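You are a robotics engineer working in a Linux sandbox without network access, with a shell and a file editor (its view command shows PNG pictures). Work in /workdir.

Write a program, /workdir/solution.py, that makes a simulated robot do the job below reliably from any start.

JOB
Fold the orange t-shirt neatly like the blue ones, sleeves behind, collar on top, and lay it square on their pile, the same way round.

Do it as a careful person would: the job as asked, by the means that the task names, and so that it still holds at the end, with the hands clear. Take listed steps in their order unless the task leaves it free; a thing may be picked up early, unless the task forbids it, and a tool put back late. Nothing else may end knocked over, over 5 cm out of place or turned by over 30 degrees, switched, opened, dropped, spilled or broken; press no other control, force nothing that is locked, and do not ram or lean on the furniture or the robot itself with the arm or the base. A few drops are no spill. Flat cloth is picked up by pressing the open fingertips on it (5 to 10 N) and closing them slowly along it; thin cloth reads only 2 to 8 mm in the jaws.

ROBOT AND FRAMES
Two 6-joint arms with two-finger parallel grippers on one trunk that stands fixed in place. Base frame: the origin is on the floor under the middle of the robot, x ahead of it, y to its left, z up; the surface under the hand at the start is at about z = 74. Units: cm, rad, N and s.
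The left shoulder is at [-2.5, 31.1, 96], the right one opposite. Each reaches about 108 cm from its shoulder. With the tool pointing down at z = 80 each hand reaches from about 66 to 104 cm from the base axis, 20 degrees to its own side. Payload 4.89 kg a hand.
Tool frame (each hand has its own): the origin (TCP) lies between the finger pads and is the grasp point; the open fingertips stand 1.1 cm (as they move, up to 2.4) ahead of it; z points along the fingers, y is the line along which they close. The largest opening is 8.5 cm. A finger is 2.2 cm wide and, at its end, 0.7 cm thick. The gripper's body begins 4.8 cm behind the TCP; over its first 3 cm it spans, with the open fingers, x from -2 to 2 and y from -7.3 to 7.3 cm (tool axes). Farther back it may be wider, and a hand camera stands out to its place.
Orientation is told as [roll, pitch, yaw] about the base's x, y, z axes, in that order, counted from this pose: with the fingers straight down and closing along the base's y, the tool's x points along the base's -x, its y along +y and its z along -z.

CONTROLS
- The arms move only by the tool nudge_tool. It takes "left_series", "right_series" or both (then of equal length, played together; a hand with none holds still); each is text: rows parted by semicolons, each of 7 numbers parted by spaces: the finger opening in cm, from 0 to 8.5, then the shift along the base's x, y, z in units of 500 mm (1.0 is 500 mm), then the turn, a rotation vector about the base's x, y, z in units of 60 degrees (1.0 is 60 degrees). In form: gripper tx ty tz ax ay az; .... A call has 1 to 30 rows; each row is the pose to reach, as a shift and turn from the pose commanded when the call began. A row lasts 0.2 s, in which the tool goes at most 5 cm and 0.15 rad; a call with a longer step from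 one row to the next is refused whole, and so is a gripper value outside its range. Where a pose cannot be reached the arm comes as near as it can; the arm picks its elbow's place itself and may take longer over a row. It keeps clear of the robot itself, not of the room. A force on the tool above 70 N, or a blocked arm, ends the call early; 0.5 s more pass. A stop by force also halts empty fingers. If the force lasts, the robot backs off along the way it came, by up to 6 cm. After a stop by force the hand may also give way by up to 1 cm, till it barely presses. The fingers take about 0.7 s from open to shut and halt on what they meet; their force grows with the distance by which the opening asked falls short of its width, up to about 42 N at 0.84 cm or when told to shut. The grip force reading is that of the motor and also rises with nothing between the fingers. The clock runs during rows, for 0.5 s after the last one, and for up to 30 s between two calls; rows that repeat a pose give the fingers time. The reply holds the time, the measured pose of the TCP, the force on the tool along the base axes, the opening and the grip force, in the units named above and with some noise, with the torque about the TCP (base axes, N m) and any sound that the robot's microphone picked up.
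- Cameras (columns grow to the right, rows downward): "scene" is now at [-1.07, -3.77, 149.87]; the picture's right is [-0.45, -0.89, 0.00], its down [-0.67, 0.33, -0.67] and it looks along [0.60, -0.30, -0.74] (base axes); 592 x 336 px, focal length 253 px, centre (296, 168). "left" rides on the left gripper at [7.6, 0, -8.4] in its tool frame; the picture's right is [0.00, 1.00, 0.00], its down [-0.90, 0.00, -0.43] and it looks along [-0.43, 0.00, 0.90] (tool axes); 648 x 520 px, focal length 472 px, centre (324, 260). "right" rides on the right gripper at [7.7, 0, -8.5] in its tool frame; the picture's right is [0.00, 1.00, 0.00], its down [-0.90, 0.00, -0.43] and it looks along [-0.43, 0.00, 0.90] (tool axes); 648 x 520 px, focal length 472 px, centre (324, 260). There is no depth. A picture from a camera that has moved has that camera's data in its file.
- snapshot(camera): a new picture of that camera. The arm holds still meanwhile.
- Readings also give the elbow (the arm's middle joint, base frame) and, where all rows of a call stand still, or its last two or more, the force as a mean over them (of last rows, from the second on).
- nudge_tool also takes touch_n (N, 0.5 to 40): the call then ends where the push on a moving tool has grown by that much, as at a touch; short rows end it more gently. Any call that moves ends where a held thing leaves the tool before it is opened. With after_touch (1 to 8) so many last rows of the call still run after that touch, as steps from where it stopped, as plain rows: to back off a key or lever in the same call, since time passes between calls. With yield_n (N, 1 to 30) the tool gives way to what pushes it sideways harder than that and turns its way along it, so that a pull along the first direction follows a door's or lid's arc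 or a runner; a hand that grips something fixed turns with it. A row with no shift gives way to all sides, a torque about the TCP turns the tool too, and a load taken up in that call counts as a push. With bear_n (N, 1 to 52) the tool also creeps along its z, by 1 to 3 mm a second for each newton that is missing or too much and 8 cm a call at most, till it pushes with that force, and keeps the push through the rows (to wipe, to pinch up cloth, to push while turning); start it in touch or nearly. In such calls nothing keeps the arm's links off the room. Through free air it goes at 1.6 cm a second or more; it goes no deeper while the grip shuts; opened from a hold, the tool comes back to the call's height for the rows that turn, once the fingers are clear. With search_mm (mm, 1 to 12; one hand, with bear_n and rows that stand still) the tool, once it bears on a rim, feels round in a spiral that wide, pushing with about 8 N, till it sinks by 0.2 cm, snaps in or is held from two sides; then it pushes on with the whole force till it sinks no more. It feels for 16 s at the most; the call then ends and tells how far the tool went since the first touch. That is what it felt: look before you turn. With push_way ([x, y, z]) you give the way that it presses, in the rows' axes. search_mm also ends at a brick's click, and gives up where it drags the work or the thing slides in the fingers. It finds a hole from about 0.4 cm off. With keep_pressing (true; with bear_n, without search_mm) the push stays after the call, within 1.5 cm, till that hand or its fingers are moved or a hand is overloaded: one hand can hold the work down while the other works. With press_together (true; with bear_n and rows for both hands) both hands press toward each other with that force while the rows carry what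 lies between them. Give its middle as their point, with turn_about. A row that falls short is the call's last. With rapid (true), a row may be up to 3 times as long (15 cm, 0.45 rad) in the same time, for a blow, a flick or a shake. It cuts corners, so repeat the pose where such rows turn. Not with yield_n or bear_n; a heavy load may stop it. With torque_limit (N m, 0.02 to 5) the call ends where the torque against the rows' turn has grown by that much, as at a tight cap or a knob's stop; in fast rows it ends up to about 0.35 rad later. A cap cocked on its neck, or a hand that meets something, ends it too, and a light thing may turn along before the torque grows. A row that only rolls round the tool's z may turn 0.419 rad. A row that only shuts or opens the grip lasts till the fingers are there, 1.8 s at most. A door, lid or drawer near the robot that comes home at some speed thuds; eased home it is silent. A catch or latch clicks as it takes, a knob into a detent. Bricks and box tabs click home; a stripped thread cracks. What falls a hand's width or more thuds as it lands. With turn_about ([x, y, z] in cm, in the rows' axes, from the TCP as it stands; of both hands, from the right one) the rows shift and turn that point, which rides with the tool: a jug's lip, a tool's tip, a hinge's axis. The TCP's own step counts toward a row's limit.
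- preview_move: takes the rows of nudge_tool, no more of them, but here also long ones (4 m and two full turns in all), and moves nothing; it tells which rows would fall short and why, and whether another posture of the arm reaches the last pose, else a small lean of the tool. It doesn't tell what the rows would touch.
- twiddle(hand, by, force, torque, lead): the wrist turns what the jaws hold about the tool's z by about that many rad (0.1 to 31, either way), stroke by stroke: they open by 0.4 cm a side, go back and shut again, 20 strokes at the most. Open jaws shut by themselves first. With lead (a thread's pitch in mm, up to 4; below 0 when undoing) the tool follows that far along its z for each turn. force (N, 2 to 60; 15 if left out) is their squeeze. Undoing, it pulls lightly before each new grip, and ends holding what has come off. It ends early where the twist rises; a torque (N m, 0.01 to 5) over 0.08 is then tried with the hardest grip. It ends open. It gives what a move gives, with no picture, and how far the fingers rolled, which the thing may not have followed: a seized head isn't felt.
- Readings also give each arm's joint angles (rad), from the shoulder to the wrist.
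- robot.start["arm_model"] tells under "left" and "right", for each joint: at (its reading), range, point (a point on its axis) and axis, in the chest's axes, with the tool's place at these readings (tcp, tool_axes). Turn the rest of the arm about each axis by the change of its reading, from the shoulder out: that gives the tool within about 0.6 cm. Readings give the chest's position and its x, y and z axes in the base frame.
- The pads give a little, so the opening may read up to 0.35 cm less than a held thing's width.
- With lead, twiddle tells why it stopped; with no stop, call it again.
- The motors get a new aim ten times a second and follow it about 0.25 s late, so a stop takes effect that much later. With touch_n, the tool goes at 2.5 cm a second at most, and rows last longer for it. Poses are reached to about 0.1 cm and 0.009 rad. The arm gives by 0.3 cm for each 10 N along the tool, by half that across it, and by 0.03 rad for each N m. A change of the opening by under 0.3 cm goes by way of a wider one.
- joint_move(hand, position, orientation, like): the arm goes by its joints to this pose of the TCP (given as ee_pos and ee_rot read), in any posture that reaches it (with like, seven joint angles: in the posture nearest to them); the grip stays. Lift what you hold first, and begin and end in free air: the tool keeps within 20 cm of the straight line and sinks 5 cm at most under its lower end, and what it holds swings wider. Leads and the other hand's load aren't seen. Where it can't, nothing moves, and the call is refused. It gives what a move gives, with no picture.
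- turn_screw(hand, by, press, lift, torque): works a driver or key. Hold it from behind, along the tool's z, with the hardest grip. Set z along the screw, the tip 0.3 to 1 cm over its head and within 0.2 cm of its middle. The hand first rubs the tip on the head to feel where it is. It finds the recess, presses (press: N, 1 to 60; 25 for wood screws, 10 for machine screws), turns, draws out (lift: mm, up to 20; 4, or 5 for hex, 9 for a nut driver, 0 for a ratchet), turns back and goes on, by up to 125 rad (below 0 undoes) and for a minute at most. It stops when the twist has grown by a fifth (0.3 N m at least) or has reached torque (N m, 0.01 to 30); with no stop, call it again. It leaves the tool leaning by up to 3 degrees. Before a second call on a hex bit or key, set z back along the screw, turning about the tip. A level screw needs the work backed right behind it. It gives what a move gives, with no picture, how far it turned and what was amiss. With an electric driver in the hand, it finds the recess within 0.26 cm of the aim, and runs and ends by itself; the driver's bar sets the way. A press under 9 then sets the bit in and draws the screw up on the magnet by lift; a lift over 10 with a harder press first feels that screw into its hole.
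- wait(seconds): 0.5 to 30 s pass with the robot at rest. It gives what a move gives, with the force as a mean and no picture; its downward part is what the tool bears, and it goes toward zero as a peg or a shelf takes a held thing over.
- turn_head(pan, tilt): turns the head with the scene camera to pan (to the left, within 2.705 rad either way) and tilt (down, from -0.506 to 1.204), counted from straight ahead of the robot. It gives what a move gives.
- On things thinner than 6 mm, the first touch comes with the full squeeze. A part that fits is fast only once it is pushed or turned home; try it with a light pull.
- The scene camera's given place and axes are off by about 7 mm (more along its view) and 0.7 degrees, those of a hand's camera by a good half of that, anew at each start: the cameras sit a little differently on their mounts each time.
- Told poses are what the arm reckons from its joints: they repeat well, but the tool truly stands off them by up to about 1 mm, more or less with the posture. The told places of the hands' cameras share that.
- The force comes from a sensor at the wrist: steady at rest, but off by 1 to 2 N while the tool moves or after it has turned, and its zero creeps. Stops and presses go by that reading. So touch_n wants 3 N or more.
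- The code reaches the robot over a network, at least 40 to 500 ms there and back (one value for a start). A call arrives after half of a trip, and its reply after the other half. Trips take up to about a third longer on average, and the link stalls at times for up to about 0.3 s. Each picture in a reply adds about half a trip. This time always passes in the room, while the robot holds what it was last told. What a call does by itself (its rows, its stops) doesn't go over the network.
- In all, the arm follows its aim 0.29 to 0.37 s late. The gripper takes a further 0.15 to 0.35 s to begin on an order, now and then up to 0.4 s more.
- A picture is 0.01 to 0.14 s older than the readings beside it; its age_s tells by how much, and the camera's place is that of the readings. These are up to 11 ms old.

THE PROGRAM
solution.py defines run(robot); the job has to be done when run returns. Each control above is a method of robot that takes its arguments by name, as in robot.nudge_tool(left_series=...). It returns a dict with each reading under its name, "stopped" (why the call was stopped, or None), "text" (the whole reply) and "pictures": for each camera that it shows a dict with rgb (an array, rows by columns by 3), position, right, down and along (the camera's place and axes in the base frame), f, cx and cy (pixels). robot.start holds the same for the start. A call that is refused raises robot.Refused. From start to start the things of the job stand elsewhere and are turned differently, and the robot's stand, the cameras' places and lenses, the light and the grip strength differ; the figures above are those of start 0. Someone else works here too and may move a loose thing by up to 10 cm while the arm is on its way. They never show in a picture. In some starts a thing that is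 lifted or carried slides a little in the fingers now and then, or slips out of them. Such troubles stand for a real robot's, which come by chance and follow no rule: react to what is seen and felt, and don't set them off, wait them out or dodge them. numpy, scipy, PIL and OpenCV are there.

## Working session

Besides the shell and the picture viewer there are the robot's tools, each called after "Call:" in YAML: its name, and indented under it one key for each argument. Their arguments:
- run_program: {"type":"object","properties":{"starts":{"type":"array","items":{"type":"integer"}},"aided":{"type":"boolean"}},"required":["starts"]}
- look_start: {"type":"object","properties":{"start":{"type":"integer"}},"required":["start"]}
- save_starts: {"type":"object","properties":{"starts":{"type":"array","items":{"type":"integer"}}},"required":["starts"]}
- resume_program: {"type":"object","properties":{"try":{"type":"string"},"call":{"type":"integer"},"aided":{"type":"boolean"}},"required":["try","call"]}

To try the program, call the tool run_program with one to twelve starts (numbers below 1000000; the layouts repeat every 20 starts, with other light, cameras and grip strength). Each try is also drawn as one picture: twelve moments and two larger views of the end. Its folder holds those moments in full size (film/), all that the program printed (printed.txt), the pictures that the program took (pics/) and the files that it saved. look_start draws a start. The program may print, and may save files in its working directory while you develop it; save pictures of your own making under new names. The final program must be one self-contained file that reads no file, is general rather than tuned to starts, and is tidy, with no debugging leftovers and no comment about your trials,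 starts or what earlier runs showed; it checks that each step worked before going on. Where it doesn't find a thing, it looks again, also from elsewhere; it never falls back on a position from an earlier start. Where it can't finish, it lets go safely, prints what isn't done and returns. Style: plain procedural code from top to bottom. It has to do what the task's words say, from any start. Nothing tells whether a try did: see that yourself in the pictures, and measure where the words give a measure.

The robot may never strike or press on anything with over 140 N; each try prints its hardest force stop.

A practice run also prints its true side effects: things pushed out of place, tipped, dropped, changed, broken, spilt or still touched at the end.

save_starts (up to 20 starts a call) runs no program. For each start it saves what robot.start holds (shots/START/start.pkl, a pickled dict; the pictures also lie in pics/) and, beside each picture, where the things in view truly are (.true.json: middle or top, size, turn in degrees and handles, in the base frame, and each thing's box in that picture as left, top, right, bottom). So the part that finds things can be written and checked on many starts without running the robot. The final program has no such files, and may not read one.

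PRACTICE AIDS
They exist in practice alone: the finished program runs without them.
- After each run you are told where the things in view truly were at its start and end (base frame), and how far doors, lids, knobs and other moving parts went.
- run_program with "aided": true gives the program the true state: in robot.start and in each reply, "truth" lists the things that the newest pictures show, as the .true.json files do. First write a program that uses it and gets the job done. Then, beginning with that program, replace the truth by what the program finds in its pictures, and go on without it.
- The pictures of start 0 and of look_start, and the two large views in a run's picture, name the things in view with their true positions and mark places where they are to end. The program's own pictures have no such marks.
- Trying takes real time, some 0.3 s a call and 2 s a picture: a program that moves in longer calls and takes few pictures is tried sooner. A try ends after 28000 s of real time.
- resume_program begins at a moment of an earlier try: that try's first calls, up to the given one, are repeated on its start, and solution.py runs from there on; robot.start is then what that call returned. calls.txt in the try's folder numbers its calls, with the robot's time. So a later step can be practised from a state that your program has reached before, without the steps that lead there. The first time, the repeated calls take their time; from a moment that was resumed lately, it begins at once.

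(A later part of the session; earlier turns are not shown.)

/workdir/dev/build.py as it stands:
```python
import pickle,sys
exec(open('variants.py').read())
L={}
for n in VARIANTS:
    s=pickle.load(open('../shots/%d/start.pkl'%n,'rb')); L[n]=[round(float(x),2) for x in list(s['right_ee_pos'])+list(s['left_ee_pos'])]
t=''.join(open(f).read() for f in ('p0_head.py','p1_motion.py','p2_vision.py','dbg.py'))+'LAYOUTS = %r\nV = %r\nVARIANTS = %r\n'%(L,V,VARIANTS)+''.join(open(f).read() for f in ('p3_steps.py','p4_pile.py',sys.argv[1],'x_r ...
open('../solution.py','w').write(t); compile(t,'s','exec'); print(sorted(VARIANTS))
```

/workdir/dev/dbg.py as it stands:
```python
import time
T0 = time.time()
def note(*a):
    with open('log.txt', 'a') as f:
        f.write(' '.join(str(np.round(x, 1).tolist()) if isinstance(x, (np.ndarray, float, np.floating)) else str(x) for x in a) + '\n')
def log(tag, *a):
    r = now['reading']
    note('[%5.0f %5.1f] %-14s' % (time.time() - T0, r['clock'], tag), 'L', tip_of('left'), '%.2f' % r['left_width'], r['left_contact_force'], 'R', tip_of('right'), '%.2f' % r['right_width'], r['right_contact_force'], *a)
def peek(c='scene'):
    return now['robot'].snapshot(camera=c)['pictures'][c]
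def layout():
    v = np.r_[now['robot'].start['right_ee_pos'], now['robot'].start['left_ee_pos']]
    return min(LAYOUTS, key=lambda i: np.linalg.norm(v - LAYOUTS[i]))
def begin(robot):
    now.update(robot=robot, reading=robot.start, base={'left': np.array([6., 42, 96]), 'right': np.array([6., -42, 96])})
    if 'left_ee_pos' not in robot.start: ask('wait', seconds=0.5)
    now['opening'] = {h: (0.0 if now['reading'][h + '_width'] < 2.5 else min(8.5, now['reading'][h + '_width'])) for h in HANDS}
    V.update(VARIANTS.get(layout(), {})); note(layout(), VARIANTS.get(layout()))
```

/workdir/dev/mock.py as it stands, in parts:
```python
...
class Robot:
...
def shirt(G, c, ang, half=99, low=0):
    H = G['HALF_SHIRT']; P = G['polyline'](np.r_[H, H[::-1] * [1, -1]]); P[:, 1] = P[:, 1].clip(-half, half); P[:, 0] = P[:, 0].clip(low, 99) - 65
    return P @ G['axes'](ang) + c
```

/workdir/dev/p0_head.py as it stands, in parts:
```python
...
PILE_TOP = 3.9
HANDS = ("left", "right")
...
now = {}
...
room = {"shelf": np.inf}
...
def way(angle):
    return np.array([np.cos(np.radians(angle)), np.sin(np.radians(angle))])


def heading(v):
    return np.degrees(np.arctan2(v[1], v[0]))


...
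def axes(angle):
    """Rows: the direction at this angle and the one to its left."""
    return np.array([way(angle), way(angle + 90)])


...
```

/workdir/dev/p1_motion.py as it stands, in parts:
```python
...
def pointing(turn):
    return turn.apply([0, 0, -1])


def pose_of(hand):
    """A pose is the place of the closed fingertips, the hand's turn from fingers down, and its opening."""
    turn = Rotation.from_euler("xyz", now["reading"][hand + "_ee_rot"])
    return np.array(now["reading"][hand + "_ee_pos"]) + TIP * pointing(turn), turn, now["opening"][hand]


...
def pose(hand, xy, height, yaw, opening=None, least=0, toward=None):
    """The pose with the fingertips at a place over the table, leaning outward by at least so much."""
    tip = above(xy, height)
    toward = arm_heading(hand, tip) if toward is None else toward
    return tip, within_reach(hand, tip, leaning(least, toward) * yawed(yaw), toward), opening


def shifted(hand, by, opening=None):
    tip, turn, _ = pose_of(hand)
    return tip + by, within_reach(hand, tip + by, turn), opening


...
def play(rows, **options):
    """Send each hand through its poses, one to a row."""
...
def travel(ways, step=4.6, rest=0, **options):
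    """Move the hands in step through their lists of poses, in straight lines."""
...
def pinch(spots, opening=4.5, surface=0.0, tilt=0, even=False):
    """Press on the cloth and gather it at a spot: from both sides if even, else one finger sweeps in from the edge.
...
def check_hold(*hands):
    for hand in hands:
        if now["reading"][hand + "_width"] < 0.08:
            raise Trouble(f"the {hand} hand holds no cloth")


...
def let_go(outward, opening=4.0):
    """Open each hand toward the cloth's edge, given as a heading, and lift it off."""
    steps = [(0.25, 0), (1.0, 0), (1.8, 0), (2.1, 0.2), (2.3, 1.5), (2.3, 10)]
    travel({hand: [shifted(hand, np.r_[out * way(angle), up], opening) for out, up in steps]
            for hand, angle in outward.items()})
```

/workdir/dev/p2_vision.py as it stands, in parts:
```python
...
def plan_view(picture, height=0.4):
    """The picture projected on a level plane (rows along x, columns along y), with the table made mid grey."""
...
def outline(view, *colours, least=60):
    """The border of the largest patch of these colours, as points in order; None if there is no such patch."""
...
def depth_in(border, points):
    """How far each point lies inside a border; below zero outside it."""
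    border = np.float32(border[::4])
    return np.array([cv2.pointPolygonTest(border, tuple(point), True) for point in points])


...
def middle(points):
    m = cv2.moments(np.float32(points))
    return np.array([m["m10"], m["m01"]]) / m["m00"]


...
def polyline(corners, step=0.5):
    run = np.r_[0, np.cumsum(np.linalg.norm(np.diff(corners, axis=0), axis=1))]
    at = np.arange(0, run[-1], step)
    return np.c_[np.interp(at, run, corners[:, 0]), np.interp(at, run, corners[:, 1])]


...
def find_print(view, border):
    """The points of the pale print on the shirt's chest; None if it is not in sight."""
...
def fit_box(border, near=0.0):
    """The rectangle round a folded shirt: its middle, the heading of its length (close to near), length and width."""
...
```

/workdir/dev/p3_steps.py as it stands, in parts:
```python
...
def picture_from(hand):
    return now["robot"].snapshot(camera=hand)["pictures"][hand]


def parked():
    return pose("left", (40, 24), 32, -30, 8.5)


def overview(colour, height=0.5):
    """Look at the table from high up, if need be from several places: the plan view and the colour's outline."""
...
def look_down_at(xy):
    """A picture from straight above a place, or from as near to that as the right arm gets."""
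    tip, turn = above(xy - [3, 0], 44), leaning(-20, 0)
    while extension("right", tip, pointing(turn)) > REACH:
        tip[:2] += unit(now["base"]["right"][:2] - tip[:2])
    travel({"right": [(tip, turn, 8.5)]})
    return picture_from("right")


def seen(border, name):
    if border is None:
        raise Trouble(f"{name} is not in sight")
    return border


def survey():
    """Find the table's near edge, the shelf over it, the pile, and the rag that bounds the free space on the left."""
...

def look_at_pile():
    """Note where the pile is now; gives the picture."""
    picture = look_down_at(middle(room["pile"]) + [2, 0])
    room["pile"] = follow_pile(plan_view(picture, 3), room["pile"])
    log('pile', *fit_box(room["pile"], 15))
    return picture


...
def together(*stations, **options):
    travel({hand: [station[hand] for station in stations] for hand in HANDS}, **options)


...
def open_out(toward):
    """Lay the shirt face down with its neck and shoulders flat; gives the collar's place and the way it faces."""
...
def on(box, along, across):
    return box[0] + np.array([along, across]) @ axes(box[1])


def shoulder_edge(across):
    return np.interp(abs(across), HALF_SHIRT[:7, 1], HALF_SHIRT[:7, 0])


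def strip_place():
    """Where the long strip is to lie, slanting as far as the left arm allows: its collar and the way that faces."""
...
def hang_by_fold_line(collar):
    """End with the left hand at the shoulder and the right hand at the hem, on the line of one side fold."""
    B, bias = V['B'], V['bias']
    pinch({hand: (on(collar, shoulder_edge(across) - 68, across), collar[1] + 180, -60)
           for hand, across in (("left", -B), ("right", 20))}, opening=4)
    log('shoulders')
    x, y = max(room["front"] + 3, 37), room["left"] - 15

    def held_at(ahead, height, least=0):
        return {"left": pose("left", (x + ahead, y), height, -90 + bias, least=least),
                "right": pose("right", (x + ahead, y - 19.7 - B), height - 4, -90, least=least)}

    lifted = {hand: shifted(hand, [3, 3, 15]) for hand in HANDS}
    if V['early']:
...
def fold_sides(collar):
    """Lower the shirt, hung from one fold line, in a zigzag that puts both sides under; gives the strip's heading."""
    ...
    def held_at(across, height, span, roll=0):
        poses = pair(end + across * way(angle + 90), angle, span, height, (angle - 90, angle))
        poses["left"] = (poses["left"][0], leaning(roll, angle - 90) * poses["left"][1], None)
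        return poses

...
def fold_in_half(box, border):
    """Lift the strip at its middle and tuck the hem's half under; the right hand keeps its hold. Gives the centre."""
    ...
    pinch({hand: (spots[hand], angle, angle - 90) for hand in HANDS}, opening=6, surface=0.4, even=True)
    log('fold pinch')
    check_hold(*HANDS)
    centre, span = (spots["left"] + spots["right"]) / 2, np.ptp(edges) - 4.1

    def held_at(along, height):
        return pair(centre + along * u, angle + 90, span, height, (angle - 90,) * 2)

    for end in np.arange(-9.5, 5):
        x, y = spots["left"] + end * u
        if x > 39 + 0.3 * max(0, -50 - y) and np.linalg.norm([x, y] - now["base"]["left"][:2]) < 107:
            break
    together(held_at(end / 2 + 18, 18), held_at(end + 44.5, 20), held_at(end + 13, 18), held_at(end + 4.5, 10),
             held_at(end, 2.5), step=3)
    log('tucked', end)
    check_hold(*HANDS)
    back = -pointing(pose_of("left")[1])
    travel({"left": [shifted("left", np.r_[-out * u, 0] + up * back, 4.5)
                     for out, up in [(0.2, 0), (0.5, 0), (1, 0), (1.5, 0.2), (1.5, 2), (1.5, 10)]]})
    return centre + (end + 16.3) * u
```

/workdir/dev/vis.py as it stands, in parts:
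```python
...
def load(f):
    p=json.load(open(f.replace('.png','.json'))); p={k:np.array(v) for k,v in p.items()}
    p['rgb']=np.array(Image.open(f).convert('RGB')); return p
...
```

```bash
cd /workdir/dev; for d in ../runs/01[23]_start* ; do grep -q '^back' $d/log.txt && echo $d $(head -1 $d/log.txt | cut -c1-90) $(grep -h -E '^back|package|corner ' $d/log.txt | sed -E 's/^\[[^]]*\]//; s/ L \[[^]]*\] [0-9.-]+ \[[^]]*\]//' | cut -c1-110); done; sed -n 220,254p s4.py | cut -c1-220; ls ../runs/013_start30/pics | grep png | tr '\n' ' '
```

```text
../runs/013_start20 10 11 40 25 -25 2 35 20 7 1 3 back 35 end 9.5 package R [62.7, -54.5, 76.3] 0.36 [-2.7, -3.0, 1.6] [64.1, -35.7] 56.7 36.5 26.2
../runs/013_start30 5 11 40 25 -25 4 35 18 8 1 2 back 35 end 11.5 package R [60.5, -59.6, 76.3] 0.76 [-1.0, -1.3, 1.5] [61.4, -41.5] 46.6 37.9 24.7
../runs/013_start33 5 11 40 25 -25 4 35 18 8 1 2 back 35 end 11.5 package R [70.4, -52.5, 76.2] 0.72 [2.1, -4.5, 2.2] [68.7, -34.8] 52.1 36.4 24.5
../runs/013_start34 15 11 40 25 -40 4 35 20 8 0 1 back 35 end 9.5 package R [68.2, -60.7, 93.9] 8.51 [-0.8, 0.4, -0.2] [63.2, -38.7] 64.5 36.5 27.6 corner R [65.7, -55.5, 74.7] 0.67 [1.4, -1.3, 6.7]
../runs/013_start35 0 11 0 25 -25 4 35 20 8 1 1 back 35 end 9.5 package R [66.1, -63.3, 76.2] 0.66 [1.3, -2.1, 0.8] [64.2, -51.5] 30.1 38.9 14.7
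../runs/013_start37 5 11 40 25 -25 4 35 18 8 1 2 back 35 end 11.5 package R [61.9, -49.1, 76.2] 0.64 [-2.3, 2.9, 0.5] [64.4, -30.9] 46.9 35.8 28.2
../runs/013_start39 5 11 40 25 -25 4 35 18 8 1 2 back 35 end 11.5 package R [70.1, -58.0, 76.3] 0.26 [1.1, -0.7, 1.6] [68.1, -40.4] 49.3 38.4 20.6
def trial(n):
    B, roll, top, bias, drop, back, H, height, direct, how = v = {
        0: (11, 0, 25, -25, 4, 35, 20, 8, 1, 1), 5: (11, 40, 25, -25, 4, 35, 18, 8, 1, 2), 6: (11, 0, 24.3, -25, 2, 33, 17, 7, 1, 3),
        9: (11.6, 40, 25, -10, 4, 35, 20, 8, 1, 1), 10: (11, 40, 25, -25, 2, 35, 20, 7, 1, 3), 11: (11.6, 40, 25, -25, 4, 30, 18, 8, 0, 2),
        13: (11, 0, 25, -10, 4, 35, 20, 7, 1, 2), 14: (11.6, 40, 24.3, -25, 2, 28, 18, 8, 1, 3), 15: (11, 40, 25, -40, 4, 35, 20, 8, 0, 1),
        17: (11.6, 0, 24.3, -40, 4, 28, 16, 7, 1, 1), 18: (11, 40, 25.5, -10, 2, 32, 20, 7, 0, 3), 19: (11.6, 40, 25, -25, 4, 36, 20, 8, 1, 2)}[n]
    note(n, *v)
    room, heap = survey(); log('survey', room['front'], room['left'])
    open_out(room, heap)
    view, border = overview()
    collar = find_collar(border); log('collar', *collar, area(border), shows_print(view, border))
    if collar[2] > 0.55:
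        return
    angle = make_strip(room, collar, B, roll, top, bias, drop)
    view, border = overview(1.0)
    box = fit_box(border, angle); log('strip', *box)
    if box[3] > 36 or box[2] < 55: return
    centre, angle = tuck(room, box, border, back, H, direct)
    if direct:
        travel({"left": [pose("left", centre + [-10, 22], 25, -60, 8.5), pose("left", centre + [-8, 14], 48, -60, 8.5)]})
        border = outline(plan_view(picture_from("left"), 2), "orange")
    else:
        travel({"left": [parked()]})
        border = outline(plan_view(look_down_at(centre, 2), 2), "orange")
        travel({"right": [pose("right", centre + [5, -22], 20, 0)]})
    box = fit_box(border, angle); log('package', *box)
    if box[2] > 46 or box[3] > 40: return
    goal = tow(room, box, border, height, direct)
    for k in range(3):
        border = outline(plan_view(look_down_at(goal[0] + [3, 0], 5), 5.3), "orange")
        box = fit_box(border, goal[1]); log('end', *box)
        if k < 2:
            adjust(goal, box, how)


000_left.png 000_right.png 000_scene.png 002_right.png 005_right.png 012_left.png 024_right.png 033_right.png 041_right.png 047_right.png 057_left.png 059_left.png 061_left.png 064_left.png 066_left.png 070_right.png 077_right.png 085_right.png 
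```

```bash
cd /workdir/dev; cat > p4_pile.py <<'E'
# ---------------------------------------------------------------- onto the pile

def swung(box, turn, radius):
    """The box turned about a point on its axis, this far behind its middle."""
    return (box[0] + radius * (way(box[1] + turn) - way(box[1])), box[1] + turn, *box[2:])


def carried(points, box, moved):
    """Where points go that ride with a box."""
    return (points - box[0]) @ axes(moved[1] - box[1]) + moved[0]


def towing_path(grip, box, goal):
    """The way for a grip that tows the shirt from its box to a goal box, the shirt's headings, and the steering.

    The shirt follows the grip like a trailer whose axle lies a little beyond its middle.
    """
    diagonal = heading(grip - box[0]) - box[1]

    def curve(first, last, length):
        steering = np.linspace(first, last, 24)
        turns = np.degrees(np.sin(np.radians(steering)) * length / 24 / V['trail'])
        angles = box[1] + np.cumsum(turns)
        return grip + np.cumsum(way(angles - turns / 2 + diagonal + steering).T, 0) * length / 24, angles

    def misfit(guess):
        path, angles = curve(*guess)
        return [*(path[-1] - carried(grip, box, goal)), angles[-1] - goal[1]]

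    best = least_squares(misfit, [-10, -10, np.linalg.norm(goal[0] - box[0])]).x
    return *curve(*best), best[:2]


def needed_swing(grip, box, border):
    for turn in range(0, 56):
        goal = swung(pile_box(), turn, 19)
        clear = -depth_in(border, carried(room["pile"][::5], pile_box(), goal)).max()
        if clear < 1 or towing_path(grip, box, goal)[2][1] > V['last']:
            break
    note('swing', turn, clear, towing_path(grip, box, goal)[2])
    return turn


def swing_pile(turn):
    """Press on the pile at its collar and draw that end to the left."""
    box = pile_box()
    spots = [on(swung(box, part, 19), 14, 0) for part in np.linspace(0, turn, 2 + turn // 2)]
    travel({"right": [pose("right", spots[0], height, 0, 0.0) for height in (14, PILE_TOP + 1, PILE_TOP)]})
    play({"right": [pose("right", spot, PILE_TOP, 0, 0.0) for spot in spots[:1] * 3 + spots]}, bear_n=8)
    log('swung')
    travel({"right": [shifted("right", [0, 0, 10])]})
    room["pile"] = carried(room["pile"], box, swung(box, turn, 19))
    log('expected', *pile_box())


def push_pile(turn):
    box = pile_box()

    def station(part, gap, height):
        at = swung(box, part, 18.5)
        return pose("right", on(at, 12, box[3] / 2 + gap), height, at[1], 0.0, 25, at[1] - 90)

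    travel({"right": [station(0, 5, 12), station(0, 5, 2), station(0, 4, 0.5)]})
    travel({"right": [station(part, 1.2, 0.5) for part in np.linspace(0, turn, 2 + int(-turn / 2))]}, step=1.4)
    log('pushed')
    travel({"right": [station(turn, 3, 0.5), station(turn, 6, 12)]})
    room["pile"] = carried(room["pile"], box, swung(box, turn, 18.5))
    log('expected', *pile_box())


def check_on_pile():
    border = seen(outline(plan_view(look_at_pile(), PILE_TOP + 1.4), "orange"), "the folded shirt")
    pile = pile_box()
    box = fit_box(border, pile[1])
    log('end', (box[0] - pile[0]) @ axes(pile[1]).T, box[1] - pile[1], box[2], box[3])


def lay_on_pile(centre, angle):
    border = seen(outline(plan_view(look_down_at(centre), 1.4), "orange"), "the folded shirt")
    box = fit_box(border, angle)
    log('package', *box)
    look_at_pile()
    home = pile_box()
    inward = box[1] + V['inward']
    grip = on(box, V['bite'][0] - box[2] / 2, V['bite'][1] - box[3] / 2)
    swing_pile(needed_swing(grip, box, border))
    look_at_pile()
    pinch({"right": (grip, inward, -10)}, opening=6, surface=0.7, tilt=0 if V['even'] else 12, even=V['even'])
    log('corner', grip)
    check_hold("right")
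    path, angles, steering = towing_path(grip, box, pile_box())
    note('steering', steering, heading(grip - box[0]) - box[1], path[-1])
    heights = np.interp(np.linalg.norm(path - path[-1], axis=1), [0, 6, 36, 46, 60], [PILE_TOP + 1.2, PILE_TOP + 1.8, V['height'], V['height'], 3])
    poses = [pose("right", point, height, angle + V['inward'] - 90) for point, height, angle in zip(path, heights, angles)]
    travel({"right": [pose("right", grip, heights[0] - 1, inward - 90)] + poses[:-7]}, step=3.5)
    travel({"left": [pose("left", (room["front"] + 24, room["left"] - 18), 54, -80, 8.5, least=20, toward=-90)]})
    peek('left'); log('towing', angles[-8])
    travel({"right": poses[-7:]}, step=3.5)
    peek('left'); log('towed')
    let_go({"right": angles[-1] + V['inward'] + 180}, 5)
    travel({"left": [parked()]})
    check_on_pile()
    push_pile(min(-2, home[1] - pile_box()[1]))
    check_on_pile()

E
cat > x_full.py <<'E'
def trial():
    survey()
    angle = fold_sides(open_out(None))
    view, border = overview("orange", 1.0)
    box = fit_box(border, angle)
    pr = (find_print(view, border) - box[0]) @ axes(box[1]).T
    log('strip', *box, (pr[:, 1].max() + pr[:, 1].min()) / 2, np.ptp(pr[:, 1]))
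    if box[3] > 36 or box[2] < 55:
        return
    lay_on_pile(fold_in_half(box, border), box[1])
E
python3 - <<'E'
t=open('p3_steps.py').read()
t=t.replace('''def look_at_pile():''','''def pile_box():
    return fit_box(room["pile"], 15)


def look_at_pile():''')
t=t.replace('''    travel({"right": [(tip, turn, 8.5)]})
    return picture_from("right")''','''    travel({"left": [parked()], "right": [(tip, turn, 8.5)]})
    return picture_from("right")''')
t=t.replace("for end in np.arange(-9.5, 5):","for end in np.arange(V['end'], 5):")
t=t.replace("together(held_at(end / 2 + 18, 18), held_at(end + 44.5, 20), held_at(end + 13, 18)","together(held_at(V['F'] / 2 - 4, V['H'] - 2), held_at(end - V['end'] + V['F'], V['H']), held_at(end + 13, 18)")
i=t.index('    back = -pointing(pose_of("left")[1])')
t=t[:i]+'''    steps = [(0.2, 0), (0.5, 0), (1, 0), (1.5, 0.2), (1.5, 2), (1.5, 10)]
    travel({hand: [shifted(hand, np.r_[-out * u, 0] - up * pointing(pose_of(hand)[1]), 4.5) for out, up in steps]
            for hand in HANDS})
    return centre + (end + 16.3) * u


'''
t=t.replace('''    pinch({hand: (on(collar, shoulder_edge(across) - 68, across), collar[1] + 180, -60)
           for hand, across in (("left", -B), ("right", 20))}, opening=4)
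    log('shoulders')''','''    empty = {"left": -B, "right": 20}
    for bite in (3, 4):
        pinch({hand: (on(collar, shoulder_edge(across) - 65 - bite, across), collar[1] + 180, -60)
               for hand, across in empty.items()}, opening=2 * bite - 2)
        log('shoulders')
        empty = {hand: across for hand, across in empty.items() if now["reading"][hand + "_width"] < 0.08}
        if not empty:
            break''')
open('p3_steps.py','w').write(t)
E
cat > variants.py <<'E'
V=dict(rounds=3,B=11.8,top=26.2,bias=-60,early=1,side=0,late=-50,length=36.5,trail=23.6,last=-8,height=7,end=-5,F=37,H=22,inward=35,bite=(3.7,3.2),even=False)
U=dict(inward=0,bite=(3.5,2.3)); EV=dict(inward=0,bite=(2.0,2.3),even=True); T0=dict(end=-9.5,F=35,H=20); T2=dict(end=-2,F=38,H=24)
VARIANTS={40:dict(T0),45:dict(T2,last=-15),46:dict(U,**T2),49:dict(EV),50:dict(last=0,**T2),51:dict(U,last=0,height=6),53:dict(last=-15),54:dict(EV,last=0,height=8.5),
55:dict(U,last=-15),57:dict(height=6),58:dict(last=0,height=8.5),59:dict(T2,height=8.5)}
E
python3 build.py x_full.py
cat > geo2.py <<'E'
import pickle
exec(''.join(open(f).read() for f in ('variants.py','p0_head.py','p1_motion.py','p2_vision.py','p3_steps.py','p4_pile.py')))
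now['base']={'left': np.array([6., 42, 96]), 'right': np.array([6., -42, 96])}
R=pickle.load(open('rooms.pkl','rb'))
def note(_,t,c,s): out.append('| t %2d clear %4.1f %s'%(t,c,s.round()))
def rect(b): return polyline(np.array([on(b,a*b[2]/2,c*b[3]/2) for a,c in ((1,1),(1,-1),(-1,-1),(-1,1),(1,1))]),.2)
for n in R:
    room.update(R[n]); c,a=strip_place(); out=[]
    for V['last'] in (-15,-8,0):
        pk=(c+(-5-18)*way(a),a,36.5,27.5); needed_swing(on(pk,-14.6,-10.6),pk,rect(pk))
    print('%2d'%n,c.round(),a,*out)
E
time python3 geo2.py
```

```text
[40, 45, 46, 49, 50, 51, 53, 54, 55, 57, 58, 59]
 0 [ 80. -12.] 58 | t 14 clear 17.3 [-13. -15.] | t 18 clear 16.7 [-19.  -6.] | t 21 clear 16.4 [-24.   1.]
 1 [85. -6.] 52 | t 16 clear 16.4 [-13. -13.] | t 19 clear 16.1 [-18.  -6.] | t 22 clear 15.9 [-23.   1.]
 2 [ 82. -10.] 60 | t 28 clear  9.7 [-21. -13.] | t 30 clear  9.3 [-24.  -8.] | t 33 clear  9.0 [-30.   0.]
 3 [84. -4.] 52 | t 21 clear 18.1 [-13. -15.] | t 25 clear 17.5 [-19.  -6.] | t 28 clear 17.2 [-24.   1.]
 4 [84. -3.] 52 | t  2 clear 25.7 [-13. -14.] | t  6 clear 25.0 [-18.  -7.] | t 10 clear 24.4 [-24.   1.]
 5 [84. -2.] 52 | t 30 clear  4.2 [-20. -13.] | t 32 clear  4.0 [-25.  -7.] | t 35 clear  3.7 [-32.   3.]
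 6 [84. -5.] 58 | t 35 clear  8.0 [-19. -14.] | t 38 clear  7.6 [-25.  -6.] | t 41 clear  7.2 [-31.   3.]
 7 [84. -6.] 52 | t 30 clear 11.4 [-14. -14.] | t 33 clear 11.1 [-19.  -7.] | t 36 clear 10.9 [-25.   1.]
 8 [84. -2.] 52 | t 16 clear 26.4 [-15. -14.] | t 20 clear 25.6 [-19.  -7.] | t 24 clear 25.0 [-25.   0.]
 9 [ 73. -18.] 68 | t 41 clear 10.1 [-25. -15.] | t 44 clear  9.5 [-30.  -7.] | t 47 clear  8.9 [-36.   1.]
10 [ 81. -11.] 56 | t 24 clear  9.3 [-25. -14.] | t 27 clear  8.7 [-31.  -6.] | t 30 clear  8.2 [-37.   2.]
11 [ 78. -15.] 60 | t 12 clear 15.9 [-20. -15.] | t 16 clear 15.0 [-26.  -6.] | t 19 clear 14.5 [-31.   1.]
12 [ 81. -11.] 56 | t 20 clear 15.2 [-13. -14.] | t 23 clear 14.9 [-18.  -7.] | t 27 clear 14.6 [-25.   2.]
13 [85. -4.] 62 | t 26 clear  6.8 [-26. -14.] | t 29 clear  6.3 [-32.  -5.] | t 31 clear  5.9 [-37.   1.]
14 [81. -9.] 62 | t 18 clear 11.7 [-22. -13.] | t 21 clear 11.1 [-27.  -6.] | t 24 clear 10.7 [-33.   2.]
15 [ 77. -14.] 66 | t 31 clear  7.9 [-24. -15.] | t 34 clear  7.4 [-30.  -7.] | t 37 clear  7.0 [-36.   2.]
16 [84. -5.] 52 | t 21 clear 19.6 [-14. -15.] | t 25 clear 19.0 [-19.  -7.] | t 29 clear 18.6 [-25.   2.]
17 [84. -4.] 52 | t 25 clear 14.3 [-17. -14.] | t 28 clear 13.8 [-22.  -7.] | t 31 clear 13.4 [-27.   1.]
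18 [ 81. -11.] 56 | t 12 clear 15.1 [-18. -15.] | t 16 clear 14.4 [-24.  -6.] | t 19 clear 14.0 [-29.   2.]
19 [81. -8.] 66 | t 23 clear  6.3 [-25. -13.] | t 25 clear  6.0 [-29.  -8.] | t 28 clear  5.5 [-36.   1.]
real	0m9.372s
user	0m8.740s
sys	0m0.113s
```

```bash
cd /workdir/dev; cat > m1.py <<'E'
from mock import *
import os,glob
for n in map(int,sys.argv[1:]):
    G={}; exec(open('../solution.py').read(),G); G['note']=lambda *a: print(*[np.round(x,1).tolist() if isinstance(x,(np.ndarray,float)) else x for x in a if not isinstance(x,list)])
    G['peek']=lambda *a:None; G['follow_pile']=lambda v,p:p
    fp=G['find_print']; calls=[]
    def find_print(v,b): calls.append(1); return None if len(calls)<3 else b
    G['find_print']=find_print
    r=max((sorted(glob.glob('../runs/%s_start%d/pics/*right.png'%k)) for k in (('010',n%20),('012',n%20),('013',n%20+20))),key=len)
    pics=[r[1],r[2],r[1],'../runs/005_start1/pics/008_left.png',shirt(G,(58,-48),-140),shirt(G,(105,-30),2)]
    sp=G['strip_place']
    def place():
        c,a=sp(); g=G['fit_box'](G['room']['pile']); pics.extend([shirt(G,c,a,14),shirt(G,c+G['V']['end']*G['way'](a),a,14,28.5),r[2],r[2]]+[shirt(G,G['on'](g,18+x,y),g[1]+t,14,29) for x,y,t in ((10,3,25),(2,1,0),(0,0,0))]); return c,a
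    G['strip_place']=place
    G['run'](Robot(n,pics,G))
E
python3 m1.py 40 45 46 49 50 51 53 54 55 57 58 59 2>&1 | grep -E -A1 'REACH|Error|rouble' | cut -c1-150 | head -50;  python3 m1.py 49 | tail -22 | cut -c1-170
```

```text
IndexError: list index out of range
[    1  74.6] hem            L [83.0, -27.4, 98.0] 0.50 R [40.0, -42.4, 116.0] 8.50 -55.6 -8.4
[    1  81.8] hem pinch      L [83.0, -27.4, 98.0] 0.50 R [42.4, -19.7, 74.6] 0.50
[    1  89.0] span           L [56.3, -16.1, 126.0] 0.50 R [34.3, -70.6, 126.0] 0.50 58.8
[    1 103.6] strip          L [40.0, 24.0, 106.0] 8.50 R [38.0, -36.0, 144.6] 8.50 [60.9, -48.1] 68.0 64.8 27.9 -0.0 28.2
[    1 112.2] fold pinch     L [48.5, -47.5, 75.6] 0.50 R [70.3, -56.3, 75.0] 0.50
[    1 120.4] tucked         L [46.4, -52.0, 76.5] 0.50 R [68.6, -61.0, 76.5] 0.50 -5
[    1 126.8] package        L [40.0, 24.0, 106.0] 8.50 R [60.6, -41.4, 118.0] 8.50 [64.4, -39.6] 68.0 36.4 27.9
[    1 130.0] pile           L [40.0, 24.0, 106.0] 8.50 R [48.6, -94.6, 118.0] 8.50 [53.9, -99.4] -15.5 35.1 27.1
swing 43 9.5 [-31.5, -6.7]
[    1 139.0] swung          L [40.0, 24.0, 106.0] 8.50 R [64.9, -79.1, 77.9] 0.50
[    1 140.4] expected       L [40.0, 24.0, 106.0] 8.50 R [64.9, -79.1, 87.9] 0.50 [52.5, -85.5] 27.5 35.1 27.1
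[    1 142.8] pile           L [40.0, 24.0, 106.0] 8.50 R [51.0, -85.8, 118.0] 8.50 [52.5, -85.5] 27.5 35.1 27.1
[    1 150.4] corner         L [40.0, 24.0, 106.0] 8.50 R [69.1, -59.0, 75.3] 0.50 [69.1, -59.0]
steering [-31.5, -6.7] -144.3 [43.5, -103.4]
[    2 158.6] towing         L [57.8, -30.4, 128.0] 8.50 R [51.9, -90.9, 80.1] 0.50 33.8
[    2 160.8] towed          L [57.8, -30.4, 128.0] 8.50 R [43.5, -103.4, 79.1] 0.50
[    2 169.2] pile           L [40.0, 24.0, 106.0] 8.50 R [51.0, -85.8, 118.0] 8.50 [52.5, -85.5] 27.5 35.1 27.1
[    2 169.2] end            L [40.0, 24.0, 106.0] 8.50 R [51.0, -85.8, 118.0] 8.50 [0.4, -23.6] -17.9 35.6 27.6
[    2 178.4] pushed         L [40.0, 24.0, 106.0] 8.50 R [69.4, -88.0, 74.5] 0.50
[    2 180.0] expected       L [40.0, 24.0, 106.0] 8.50 R [70.7, -83.4, 86.0] 0.50 [53.9, -99.0] -15.5 35.1 27.1
[    2 182.6] pile           L [40.0, 24.0, 106.0] 8.50 R [48.6, -94.2, 118.0] 8.50 [53.9, -99.0] -15.5 35.1 27.1
[    2 182.6] end            L [40.0, 24.0, 106.0] 8.50 R [48.6, -94.2, 118.0] 8.50 [1.9, 1.2] 0.0 35.7 27.7
```

```bash
cd /workdir/dev; cat > m1fix.py <<'E'
t=open('m1.py').read()
t=t.replace("(('010',n%20),('012',n%20),('013',n%20+20))),key=len)","(('010',n%20),('012',n%20),('013',n%20+20),('015',n%20+40))),key=lambda p:min(len(p),3))")
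open('m1.py','w').write(t)
E
python3 m1fix.py; rm m1fix.py; python3 m1.py 40 45 46 49 50 51 53 54 55 57 58 59 2>&1 | grep -E -A1 'REACH|Error|rouble' | cut -c1-150 | head -50
```

```text
(no output)
```

Call:
run_program:
  starts: [40,45,46,49,50,51,53,54,55,57,58,59]
  aided: true

```text
start 40: the program ran to its end; ended at 181 s after 64 calls; force stops 0; side effects: none; picture: runs/018_start40/film.png
truly, at the start (base frame, cm): orange t-shirt middle [54.3, -30.1, 78.4], its own corners (two of the hem, then the upper outer ends) [[44.9, -29.7, 74.4], [55.6, -28.4, 74.2], [44.6, -41.8, 75.2], [48.3, -23.3, 74.1]], the middle of its top edge [64.9, -34.8, 74.4], 12% lying open; green rag middle [67.7, 2.6, 76.1], its own corners [[68.2, 8.7, 74.2], [59.5, 5.1, 74.2], [75.1, 4.7, 76.4], [77.9, 3.9, 74.1]], 24% lying open
truly, at the end (base frame, cm): orange t-shirt middle [48.8, -85.7, 78.8], its own corners (two of the hem, then the upper outer ends) [[59.0, -74.2, 78.1], [62.6, -89.8, 78.8], [52.2, -80.0, 78.5], [55.5, -87.8, 78.9]], the middle of its top edge [68.3, -82.3, 78.1], 30% lying open; rusty roadside barrier middle [65.5, 31.3, 75.2], turned -86.0 degrees; folded blue t-shirt middle [51.6, -89.1, 76.9], turned -84.0 degrees

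start 45: the program ran to its end; ended at 167 s after 51 calls; force stops 0; side effects: tee pile was pushed out of place; work tee is still touched; picture: runs/018_start45/film.png
truly, at the start (base frame, cm): orange t-shirt middle [54.7, -27.7, 78.4], its own corners (two of the hem, then the upper outer ends) [[45.3, -27.3, 74.4], [56.0, -26.0, 74.2], [45.0, -39.4, 75.2], [48.7, -20.9, 74.1]], the middle of its top edge [65.3, -32.4, 74.4], 12% lying open; folded blue t-shirt middle [53.6, -69.4, 76.9], turned -100.0 degrees; folded blue t-shirt middle [55.1, -69.2, 74.9], turned -102.0 degrees; green rag middle [67.7, 12.6, 76.1], its own corners [[68.1, 18.7, 74.2], [59.5, 15.1, 74.2], [75.1, 14.7, 76.4], [77.9, 13.9, 74.1]], 24% lying open
truly, at the end (base frame, cm): orange t-shirt middle [66.8, -22.1, 75.6], its own corners (two of the hem, then the upper outer ends) [[68.5, -17.3, 74.2], [73.3, -22.4, 74.1], [71.6, -15.0, 75.8], [73.2, -17.4, 77.6]], the middle of its top edge [78.8, -7.3, 74.2], 30% lying open; folded blue t-shirt middle [54.7, -56.1, 76.9], turned -67.0 degrees; folded blue t-shirt middle [55.2, -56.9, 74.9], turned -71.0 degrees; green rag middle [68.0, 13.1, 76.1], its own corners [[68.7, 20.4, 74.4], [60.3, 15.3, 74.2], [76.2, 14.3, 76.3], [78.1, 14.2, 74.1]], 25% lying open

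start 46: the program ran to its end; ended at 188 s after 64 calls; force stops 0; side effects: none; picture: runs/018_start46/film.png
truly, at the start (base frame, cm): orange t-shirt middle [57.8, -27.4, 78.4], its own corners (two of the hem, then the upper outer ends) [[48.5, -25.7, 74.4], [59.3, -25.8, 74.2], [46.6, -37.7, 75.2], [52.8, -19.8, 74.1]], the middle of its top edge [67.6, -33.4, 74.4], 12% lying open; green rag middle [72.7, 7.6, 76.1], its own corners [[73.1, 13.7, 74.2], [64.5, 10.1, 74.2], [80.1, 9.7, 76.4], [82.9, 8.9, 74.1]], 24% lying open
truly, at the end (base frame, cm): orange t-shirt middle [57.1, -76.9, 79.2], its own corners (two of the hem, then the upper outer ends) [[66.4, -76.9, 79.2], [65.5, -86.6, 79.2], [64.1, -83.4, 79.3], [63.2, -82.6, 80.4]], the middle of its top edge [75.9, -82.6, 78.1], 31% lying open; folded blue t-shirt middle [57.8, -78.8, 76.9], turned -104.0 degrees

start 49: the program ran to its end; ended at 119 s after 36 calls; force stops 0; side effects: none; picture: runs/018_start49/film.png
truly, at the start (base frame, cm): orange t-shirt middle [56.2, -40.0, 78.4], its own corners (two of the hem, then the upper outer ends) [[47.0, -38.2, 74.4], [57.8, -38.4, 74.2], [45.0, -50.2, 75.2], [51.3, -32.3, 74.1]], the middle of its top edge [66.0, -46.1, 74.4], 12% lying open; green rag middle [67.7, -7.4, 76.1], its own corners [[68.2, -1.3, 74.2], [59.5, -4.9, 74.2], [75.2, -5.3, 76.4], [77.9, -6.1, 74.1]], 24% lying open; rusty roadside barrier middle [65.5, 21.3, 75.2], turned -86.0 degrees
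truly, at the end (base frame, cm): orange t-shirt middle [57.4, -48.4, 74.8], its own corners (two of the hem, then the upper outer ends) [[44.0, -69.2, 75.5], [49.0, -81.9, 74.2], [57.6, -33.5, 74.1], [69.6, -33.0, 74.6]], the middle of its top edge [69.8, -20.3, 74.5], 52% lying open

start 50: the program ran to its end; ended at 179 s after 64 calls; force stops 0; side effects: none; picture: runs/018_start50/film.png
truly, at the start (base frame, cm): orange t-shirt middle [53.4, -35.3, 78.4], its own corners (two of the hem, then the upper outer ends) [[44.0, -34.5, 74.5], [54.8, -33.6, 74.2], [43.3, -46.6, 75.2], [47.6, -28.2, 74.1]], the middle of its top edge [63.8, -40.4, 74.4], 12% lying open; green rag middle [62.7, 2.6, 76.1], its own corners [[63.2, 8.7, 74.2], [54.5, 5.1, 74.2], [70.1, 4.7, 76.4], [72.9, 3.9, 74.1]], 24% lying open; folded blue t-shirt middle [47.0, -80.5, 76.9], turned -100.0 degrees
truly, at the end (base frame, cm): orange t-shirt middle [46.0, -77.1, 79.0], its own corners (two of the hem, then the upper outer ends) [[57.5, -77.8, 78.6], [55.7, -86.0, 79.4], [53.9, -78.1, 78.6], [51.7, -81.9, 79.0]], the middle of its top edge [65.5, -80.3, 77.8], 31% lying open; rusty roadside barrier middle [60.5, 31.3, 75.2], turned -86.0 degrees; folded blue t-shirt middle [45.9, -79.7, 76.9], turned -104.0 degrees

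start 51: the program ran to its end; ended at 183 s after 64 calls; force stops 0; side effects: tee pile was pushed out of place; picture: runs/018_start51/film.png
truly, at the start (base frame, cm): orange t-shirt middle [53.6, -43.1, 78.4], its own corners (two of the hem, then the upper outer ends) [[44.1, -43.5, 74.4], [54.7, -41.2, 74.2], [45.0, -55.6, 75.2], [47.0, -36.8, 74.1]], the middle of its top edge [64.5, -46.8, 74.4], 12% lying open; green rag middle [62.7, -2.4, 76.1], its own corners [[63.2, 3.7, 74.2], [54.5, 0.1, 74.2], [70.2, -0.3, 76.4], [72.9, -1.1, 74.1]], 24% lying open; rusty roadside barrier middle [60.5, 26.3, 75.2], turned -86.0 degrees
truly, at the end (base frame, cm): orange t-shirt middle [46.9, -89.7, 78.3], its own corners (two of the hem, then the upper outer ends) [[51.5, -76.4, 74.2], [60.9, -94.2, 79.0], [50.5, -82.9, 79.0], [51.8, -92.6, 79.3]], the middle of its top edge [63.4, -90.9, 75.1], 28% lying open; rusty roadside barrier middle [60.5, 26.3, 75.2], turned -86.0 degrees; folded blue t-shirt middle [43.2, -96.2, 76.9], turned -90.0 degrees

start 53: the program ran to its end; ended at 198 s after 64 calls; force stops 0; side effects: none; picture: runs/018_start53/film.png
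truly, at the start (base frame, cm): orange t-shirt middle [61.6, -23.8, 78.4], its own corners (two of the hem, then the upper outer ends) [[52.6, -20.9, 74.4], [63.3, -22.5, 74.2], [49.2, -32.5, 75.2], [57.6, -15.6, 74.1]], the middle of its top edge [70.6, -31.1, 74.4], 12% lying open; green rag middle [77.7, 7.6, 76.1], its own corners [[78.2, 13.6, 74.2], [69.5, 10.1, 74.2], [85.2, 9.7, 76.4], [87.9, 8.8, 74.1]], 24% lying open; folded blue t-shirt middle [61.2, -76.5, 76.9], turned -93.0 degrees; folded blue t-shirt middle [62.9, -76.6, 74.9], turned -96.0 degrees
truly, at the end (base frame, cm): orange t-shirt middle [59.6, -71.8, 79.2], its own corners (two of the hem, then the upper outer ends) [[72.7, -67.3, 78.8], [72.9, -76.4, 79.4], [64.9, -69.7, 78.5], [65.0, -77.8, 80.3]], the middle of its top edge [77.4, -73.4, 78.1], 28% lying open; folded blue t-shirt middle [60.4, -74.4, 76.9], turned -94.0 degrees

start 54: the program ran to its end; ended at 195 s after 64 calls; force stops 0; side effects: none; picture: runs/018_start54/film.png
truly, at the start (base frame, cm): orange t-shirt middle [60.5, -29.4, 78.4], its own corners (two of the hem, then the upper outer ends) [[51.1, -28.8, 74.4], [61.9, -27.7, 74.2], [50.6, -40.9, 75.2], [54.7, -22.4, 74.1]], the middle of its top edge [71.0, -34.3, 74.4], 12% lying open; green rag middle [72.7, 2.6, 76.1], its own corners [[73.2, 8.7, 74.2], [64.5, 5.1, 74.2], [80.1, 4.7, 76.4], [82.9, 3.9, 74.1]], 24% lying open; folded blue t-shirt middle [56.5, -83.9, 76.9], turned -85.0 degrees; folded blue t-shirt middle [58.0, -82.8, 74.9], turned -87.0 degrees
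truly, at the end (base frame, cm): orange t-shirt middle [56.1, -82.1, 79.3], its own corners (two of the hem, then the upper outer ends) [[59.9, -73.5, 78.5], [67.9, -84.8, 79.0], [59.9, -79.7, 79.8], [61.2, -87.8, 80.3]], the middle of its top edge [75.4, -81.7, 78.8], 29% lying open; folded blue t-shirt middle [56.6, -84.6, 76.9], turned -86.0 degrees

start 55: the program ran to its end; ended at 180 s after 64 calls; force stops 0; side effects: tee pile was pushed out of place; picture: runs/018_start55/film.png
truly, at the start (base frame, cm): orange t-shirt middle [58.3, -43.0, 78.4], its own corners (two of the hem, then the upper outer ends) [[48.9, -41.9, 74.4], [59.7, -41.3, 74.2], [47.8, -54.0, 75.2], [52.7, -35.8, 74.1]], the middle of its top edge [68.5, -48.4, 74.4], 12% lying open; green rag middle [72.7, -2.4, 76.1], its own corners [[73.2, 3.7, 74.2], [64.5, 0.1, 74.2], [80.2, -0.3, 76.4], [82.9, -1.1, 74.1]], 24% lying open
truly, at the end (base frame, cm): orange t-shirt middle [57.9, -88.3, 78.4], its own corners (two of the hem, then the upper outer ends) [[67.3, -83.4, 79.3], [67.5, -92.4, 79.2], [63.3, -85.7, 78.6], [64.1, -90.6, 79.4]], the middle of its top edge [74.8, -90.1, 74.9], 27% lying open; folded blue t-shirt middle [52.0, -94.9, 76.9], turned -101.0 degrees

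start 57: the program ran to its end; ended at 201 s after 64 calls; force stops 0; side effects: tee pile was pushed out of place; picture: runs/018_start57/film.png
truly, at the start (base frame, cm): orange t-shirt middle [47.4, -27.0, 78.4], its own corners (two of the hem, then the upper outer ends) [[38.0, -26.1, 74.4], [48.8, -25.3, 74.2], [37.2, -38.2, 75.2], [41.7, -19.9, 74.1]], the middle of its top edge [57.7, -32.2, 74.4], 12% lying open; green rag middle [62.7, 7.6, 76.1], its own corners [[63.1, 13.7, 74.2], [54.5, 10.1, 74.2], [70.1, 9.7, 76.4], [72.9, 8.9, 74.1]], 24% lying open; folded blue t-shirt middle [48.5, -79.7, 76.9], turned -99.0 degrees
truly, at the end (base frame, cm): orange t-shirt middle [47.5, -77.5, 78.3], its own corners (two of the hem, then the upper outer ends) [[53.5, -72.2, 78.6], [58.8, -89.9, 77.8], [53.2, -75.5, 78.5], [52.8, -82.6, 78.8]], the middle of its top edge [64.1, -81.4, 74.3], 28% lying open; rusty roadside barrier middle [60.5, 36.3, 75.2], turned -86.0 degrees; green rag middle [63.1, 7.7, 76.0], its own corners [[63.2, 14.1, 74.1], [54.4, 10.2, 74.3], [72.1, 9.3, 76.4], [73.1, 9.7, 74.1]], 25% lying open; folded blue t-shirt middle [40.7, -83.3, 76.9], turned -105.0 degrees

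start 58: the program ran to its end; ended at 184 s after 64 calls; force stops 0; side effects: none; picture: runs/018_start58/film.png
truly, at the start (base frame, cm): orange t-shirt middle [51.5, -38.4, 78.4], its own corners (two of the hem, then the upper outer ends) [[42.0, -38.0, 74.4], [52.8, -36.7, 74.2], [41.8, -50.1, 75.2], [45.5, -31.6, 74.1]], the middle of its top edge [62.1, -43.1, 74.4], 12% lying open; green rag middle [62.7, 2.6, 76.1], its own corners [[63.2, 8.7, 74.2], [54.5, 5.1, 74.2], [70.1, 4.7, 76.4], [72.9, 3.9, 74.1]], 24% lying open
truly, at the end (base frame, cm): orange t-shirt middle [47.8, -80.8, 79.2], its own corners (two of the hem, then the upper outer ends) [[57.9, -72.8, 78.9], [60.3, -85.1, 79.7], [53.3, -79.1, 79.4], [54.0, -83.1, 79.7]], the middle of its top edge [67.7, -79.8, 78.7], 30% lying open; rusty roadside barrier middle [60.5, 31.3, 75.2], turned -86.0 degrees; folded blue t-shirt middle [48.3, -83.4, 76.9], turned -85.0 degrees; green rag middle [63.2, 3.1, 76.1], its own corners [[63.9, 11.3, 74.8], [55.2, 5.3, 74.2], [71.2, 4.3, 76.4], [73.1, 4.3, 74.1]], 25% lying open

start 59: the program ran to its end; ended at 192 s after 64 calls; force stops 0; side effects: none; picture: runs/018_start59/film.png
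truly, at the start (base frame, cm): orange t-shirt middle [60.7, -33.5, 78.4], its own corners (two of the hem, then the upper outer ends) [[51.4, -31.8, 74.4], [62.2, -31.9, 74.2], [49.5, -43.8, 75.2], [55.7, -25.9, 74.1]], the middle of its top edge [70.5, -39.6, 74.4], 12% lying open; folded blue t-shirt middle [63.2, -80.6, 76.9], turned -85.0 degrees; folded blue t-shirt middle [64.7, -79.5, 74.9], turned -87.0 degrees; green rag middle [77.7, 2.6, 76.1], its own corners [[78.2, 8.6, 74.2], [69.5, 5.1, 74.2], [85.2, 4.7, 76.4], [87.9, 3.8, 74.1]], 24% lying open
truly, at the end (base frame, cm): orange t-shirt middle [60.2, -76.8, 79.1], its own corners (two of the hem, then the upper outer ends) [[64.1, -67.9, 78.8], [72.4, -78.9, 78.8], [68.2, -74.2, 79.1], [66.7, -80.9, 79.3]], the middle of its top edge [79.9, -76.7, 78.1], 29% lying open; folded blue t-shirt middle [61.8, -78.4, 76.9], turned -85.0 degrees
```

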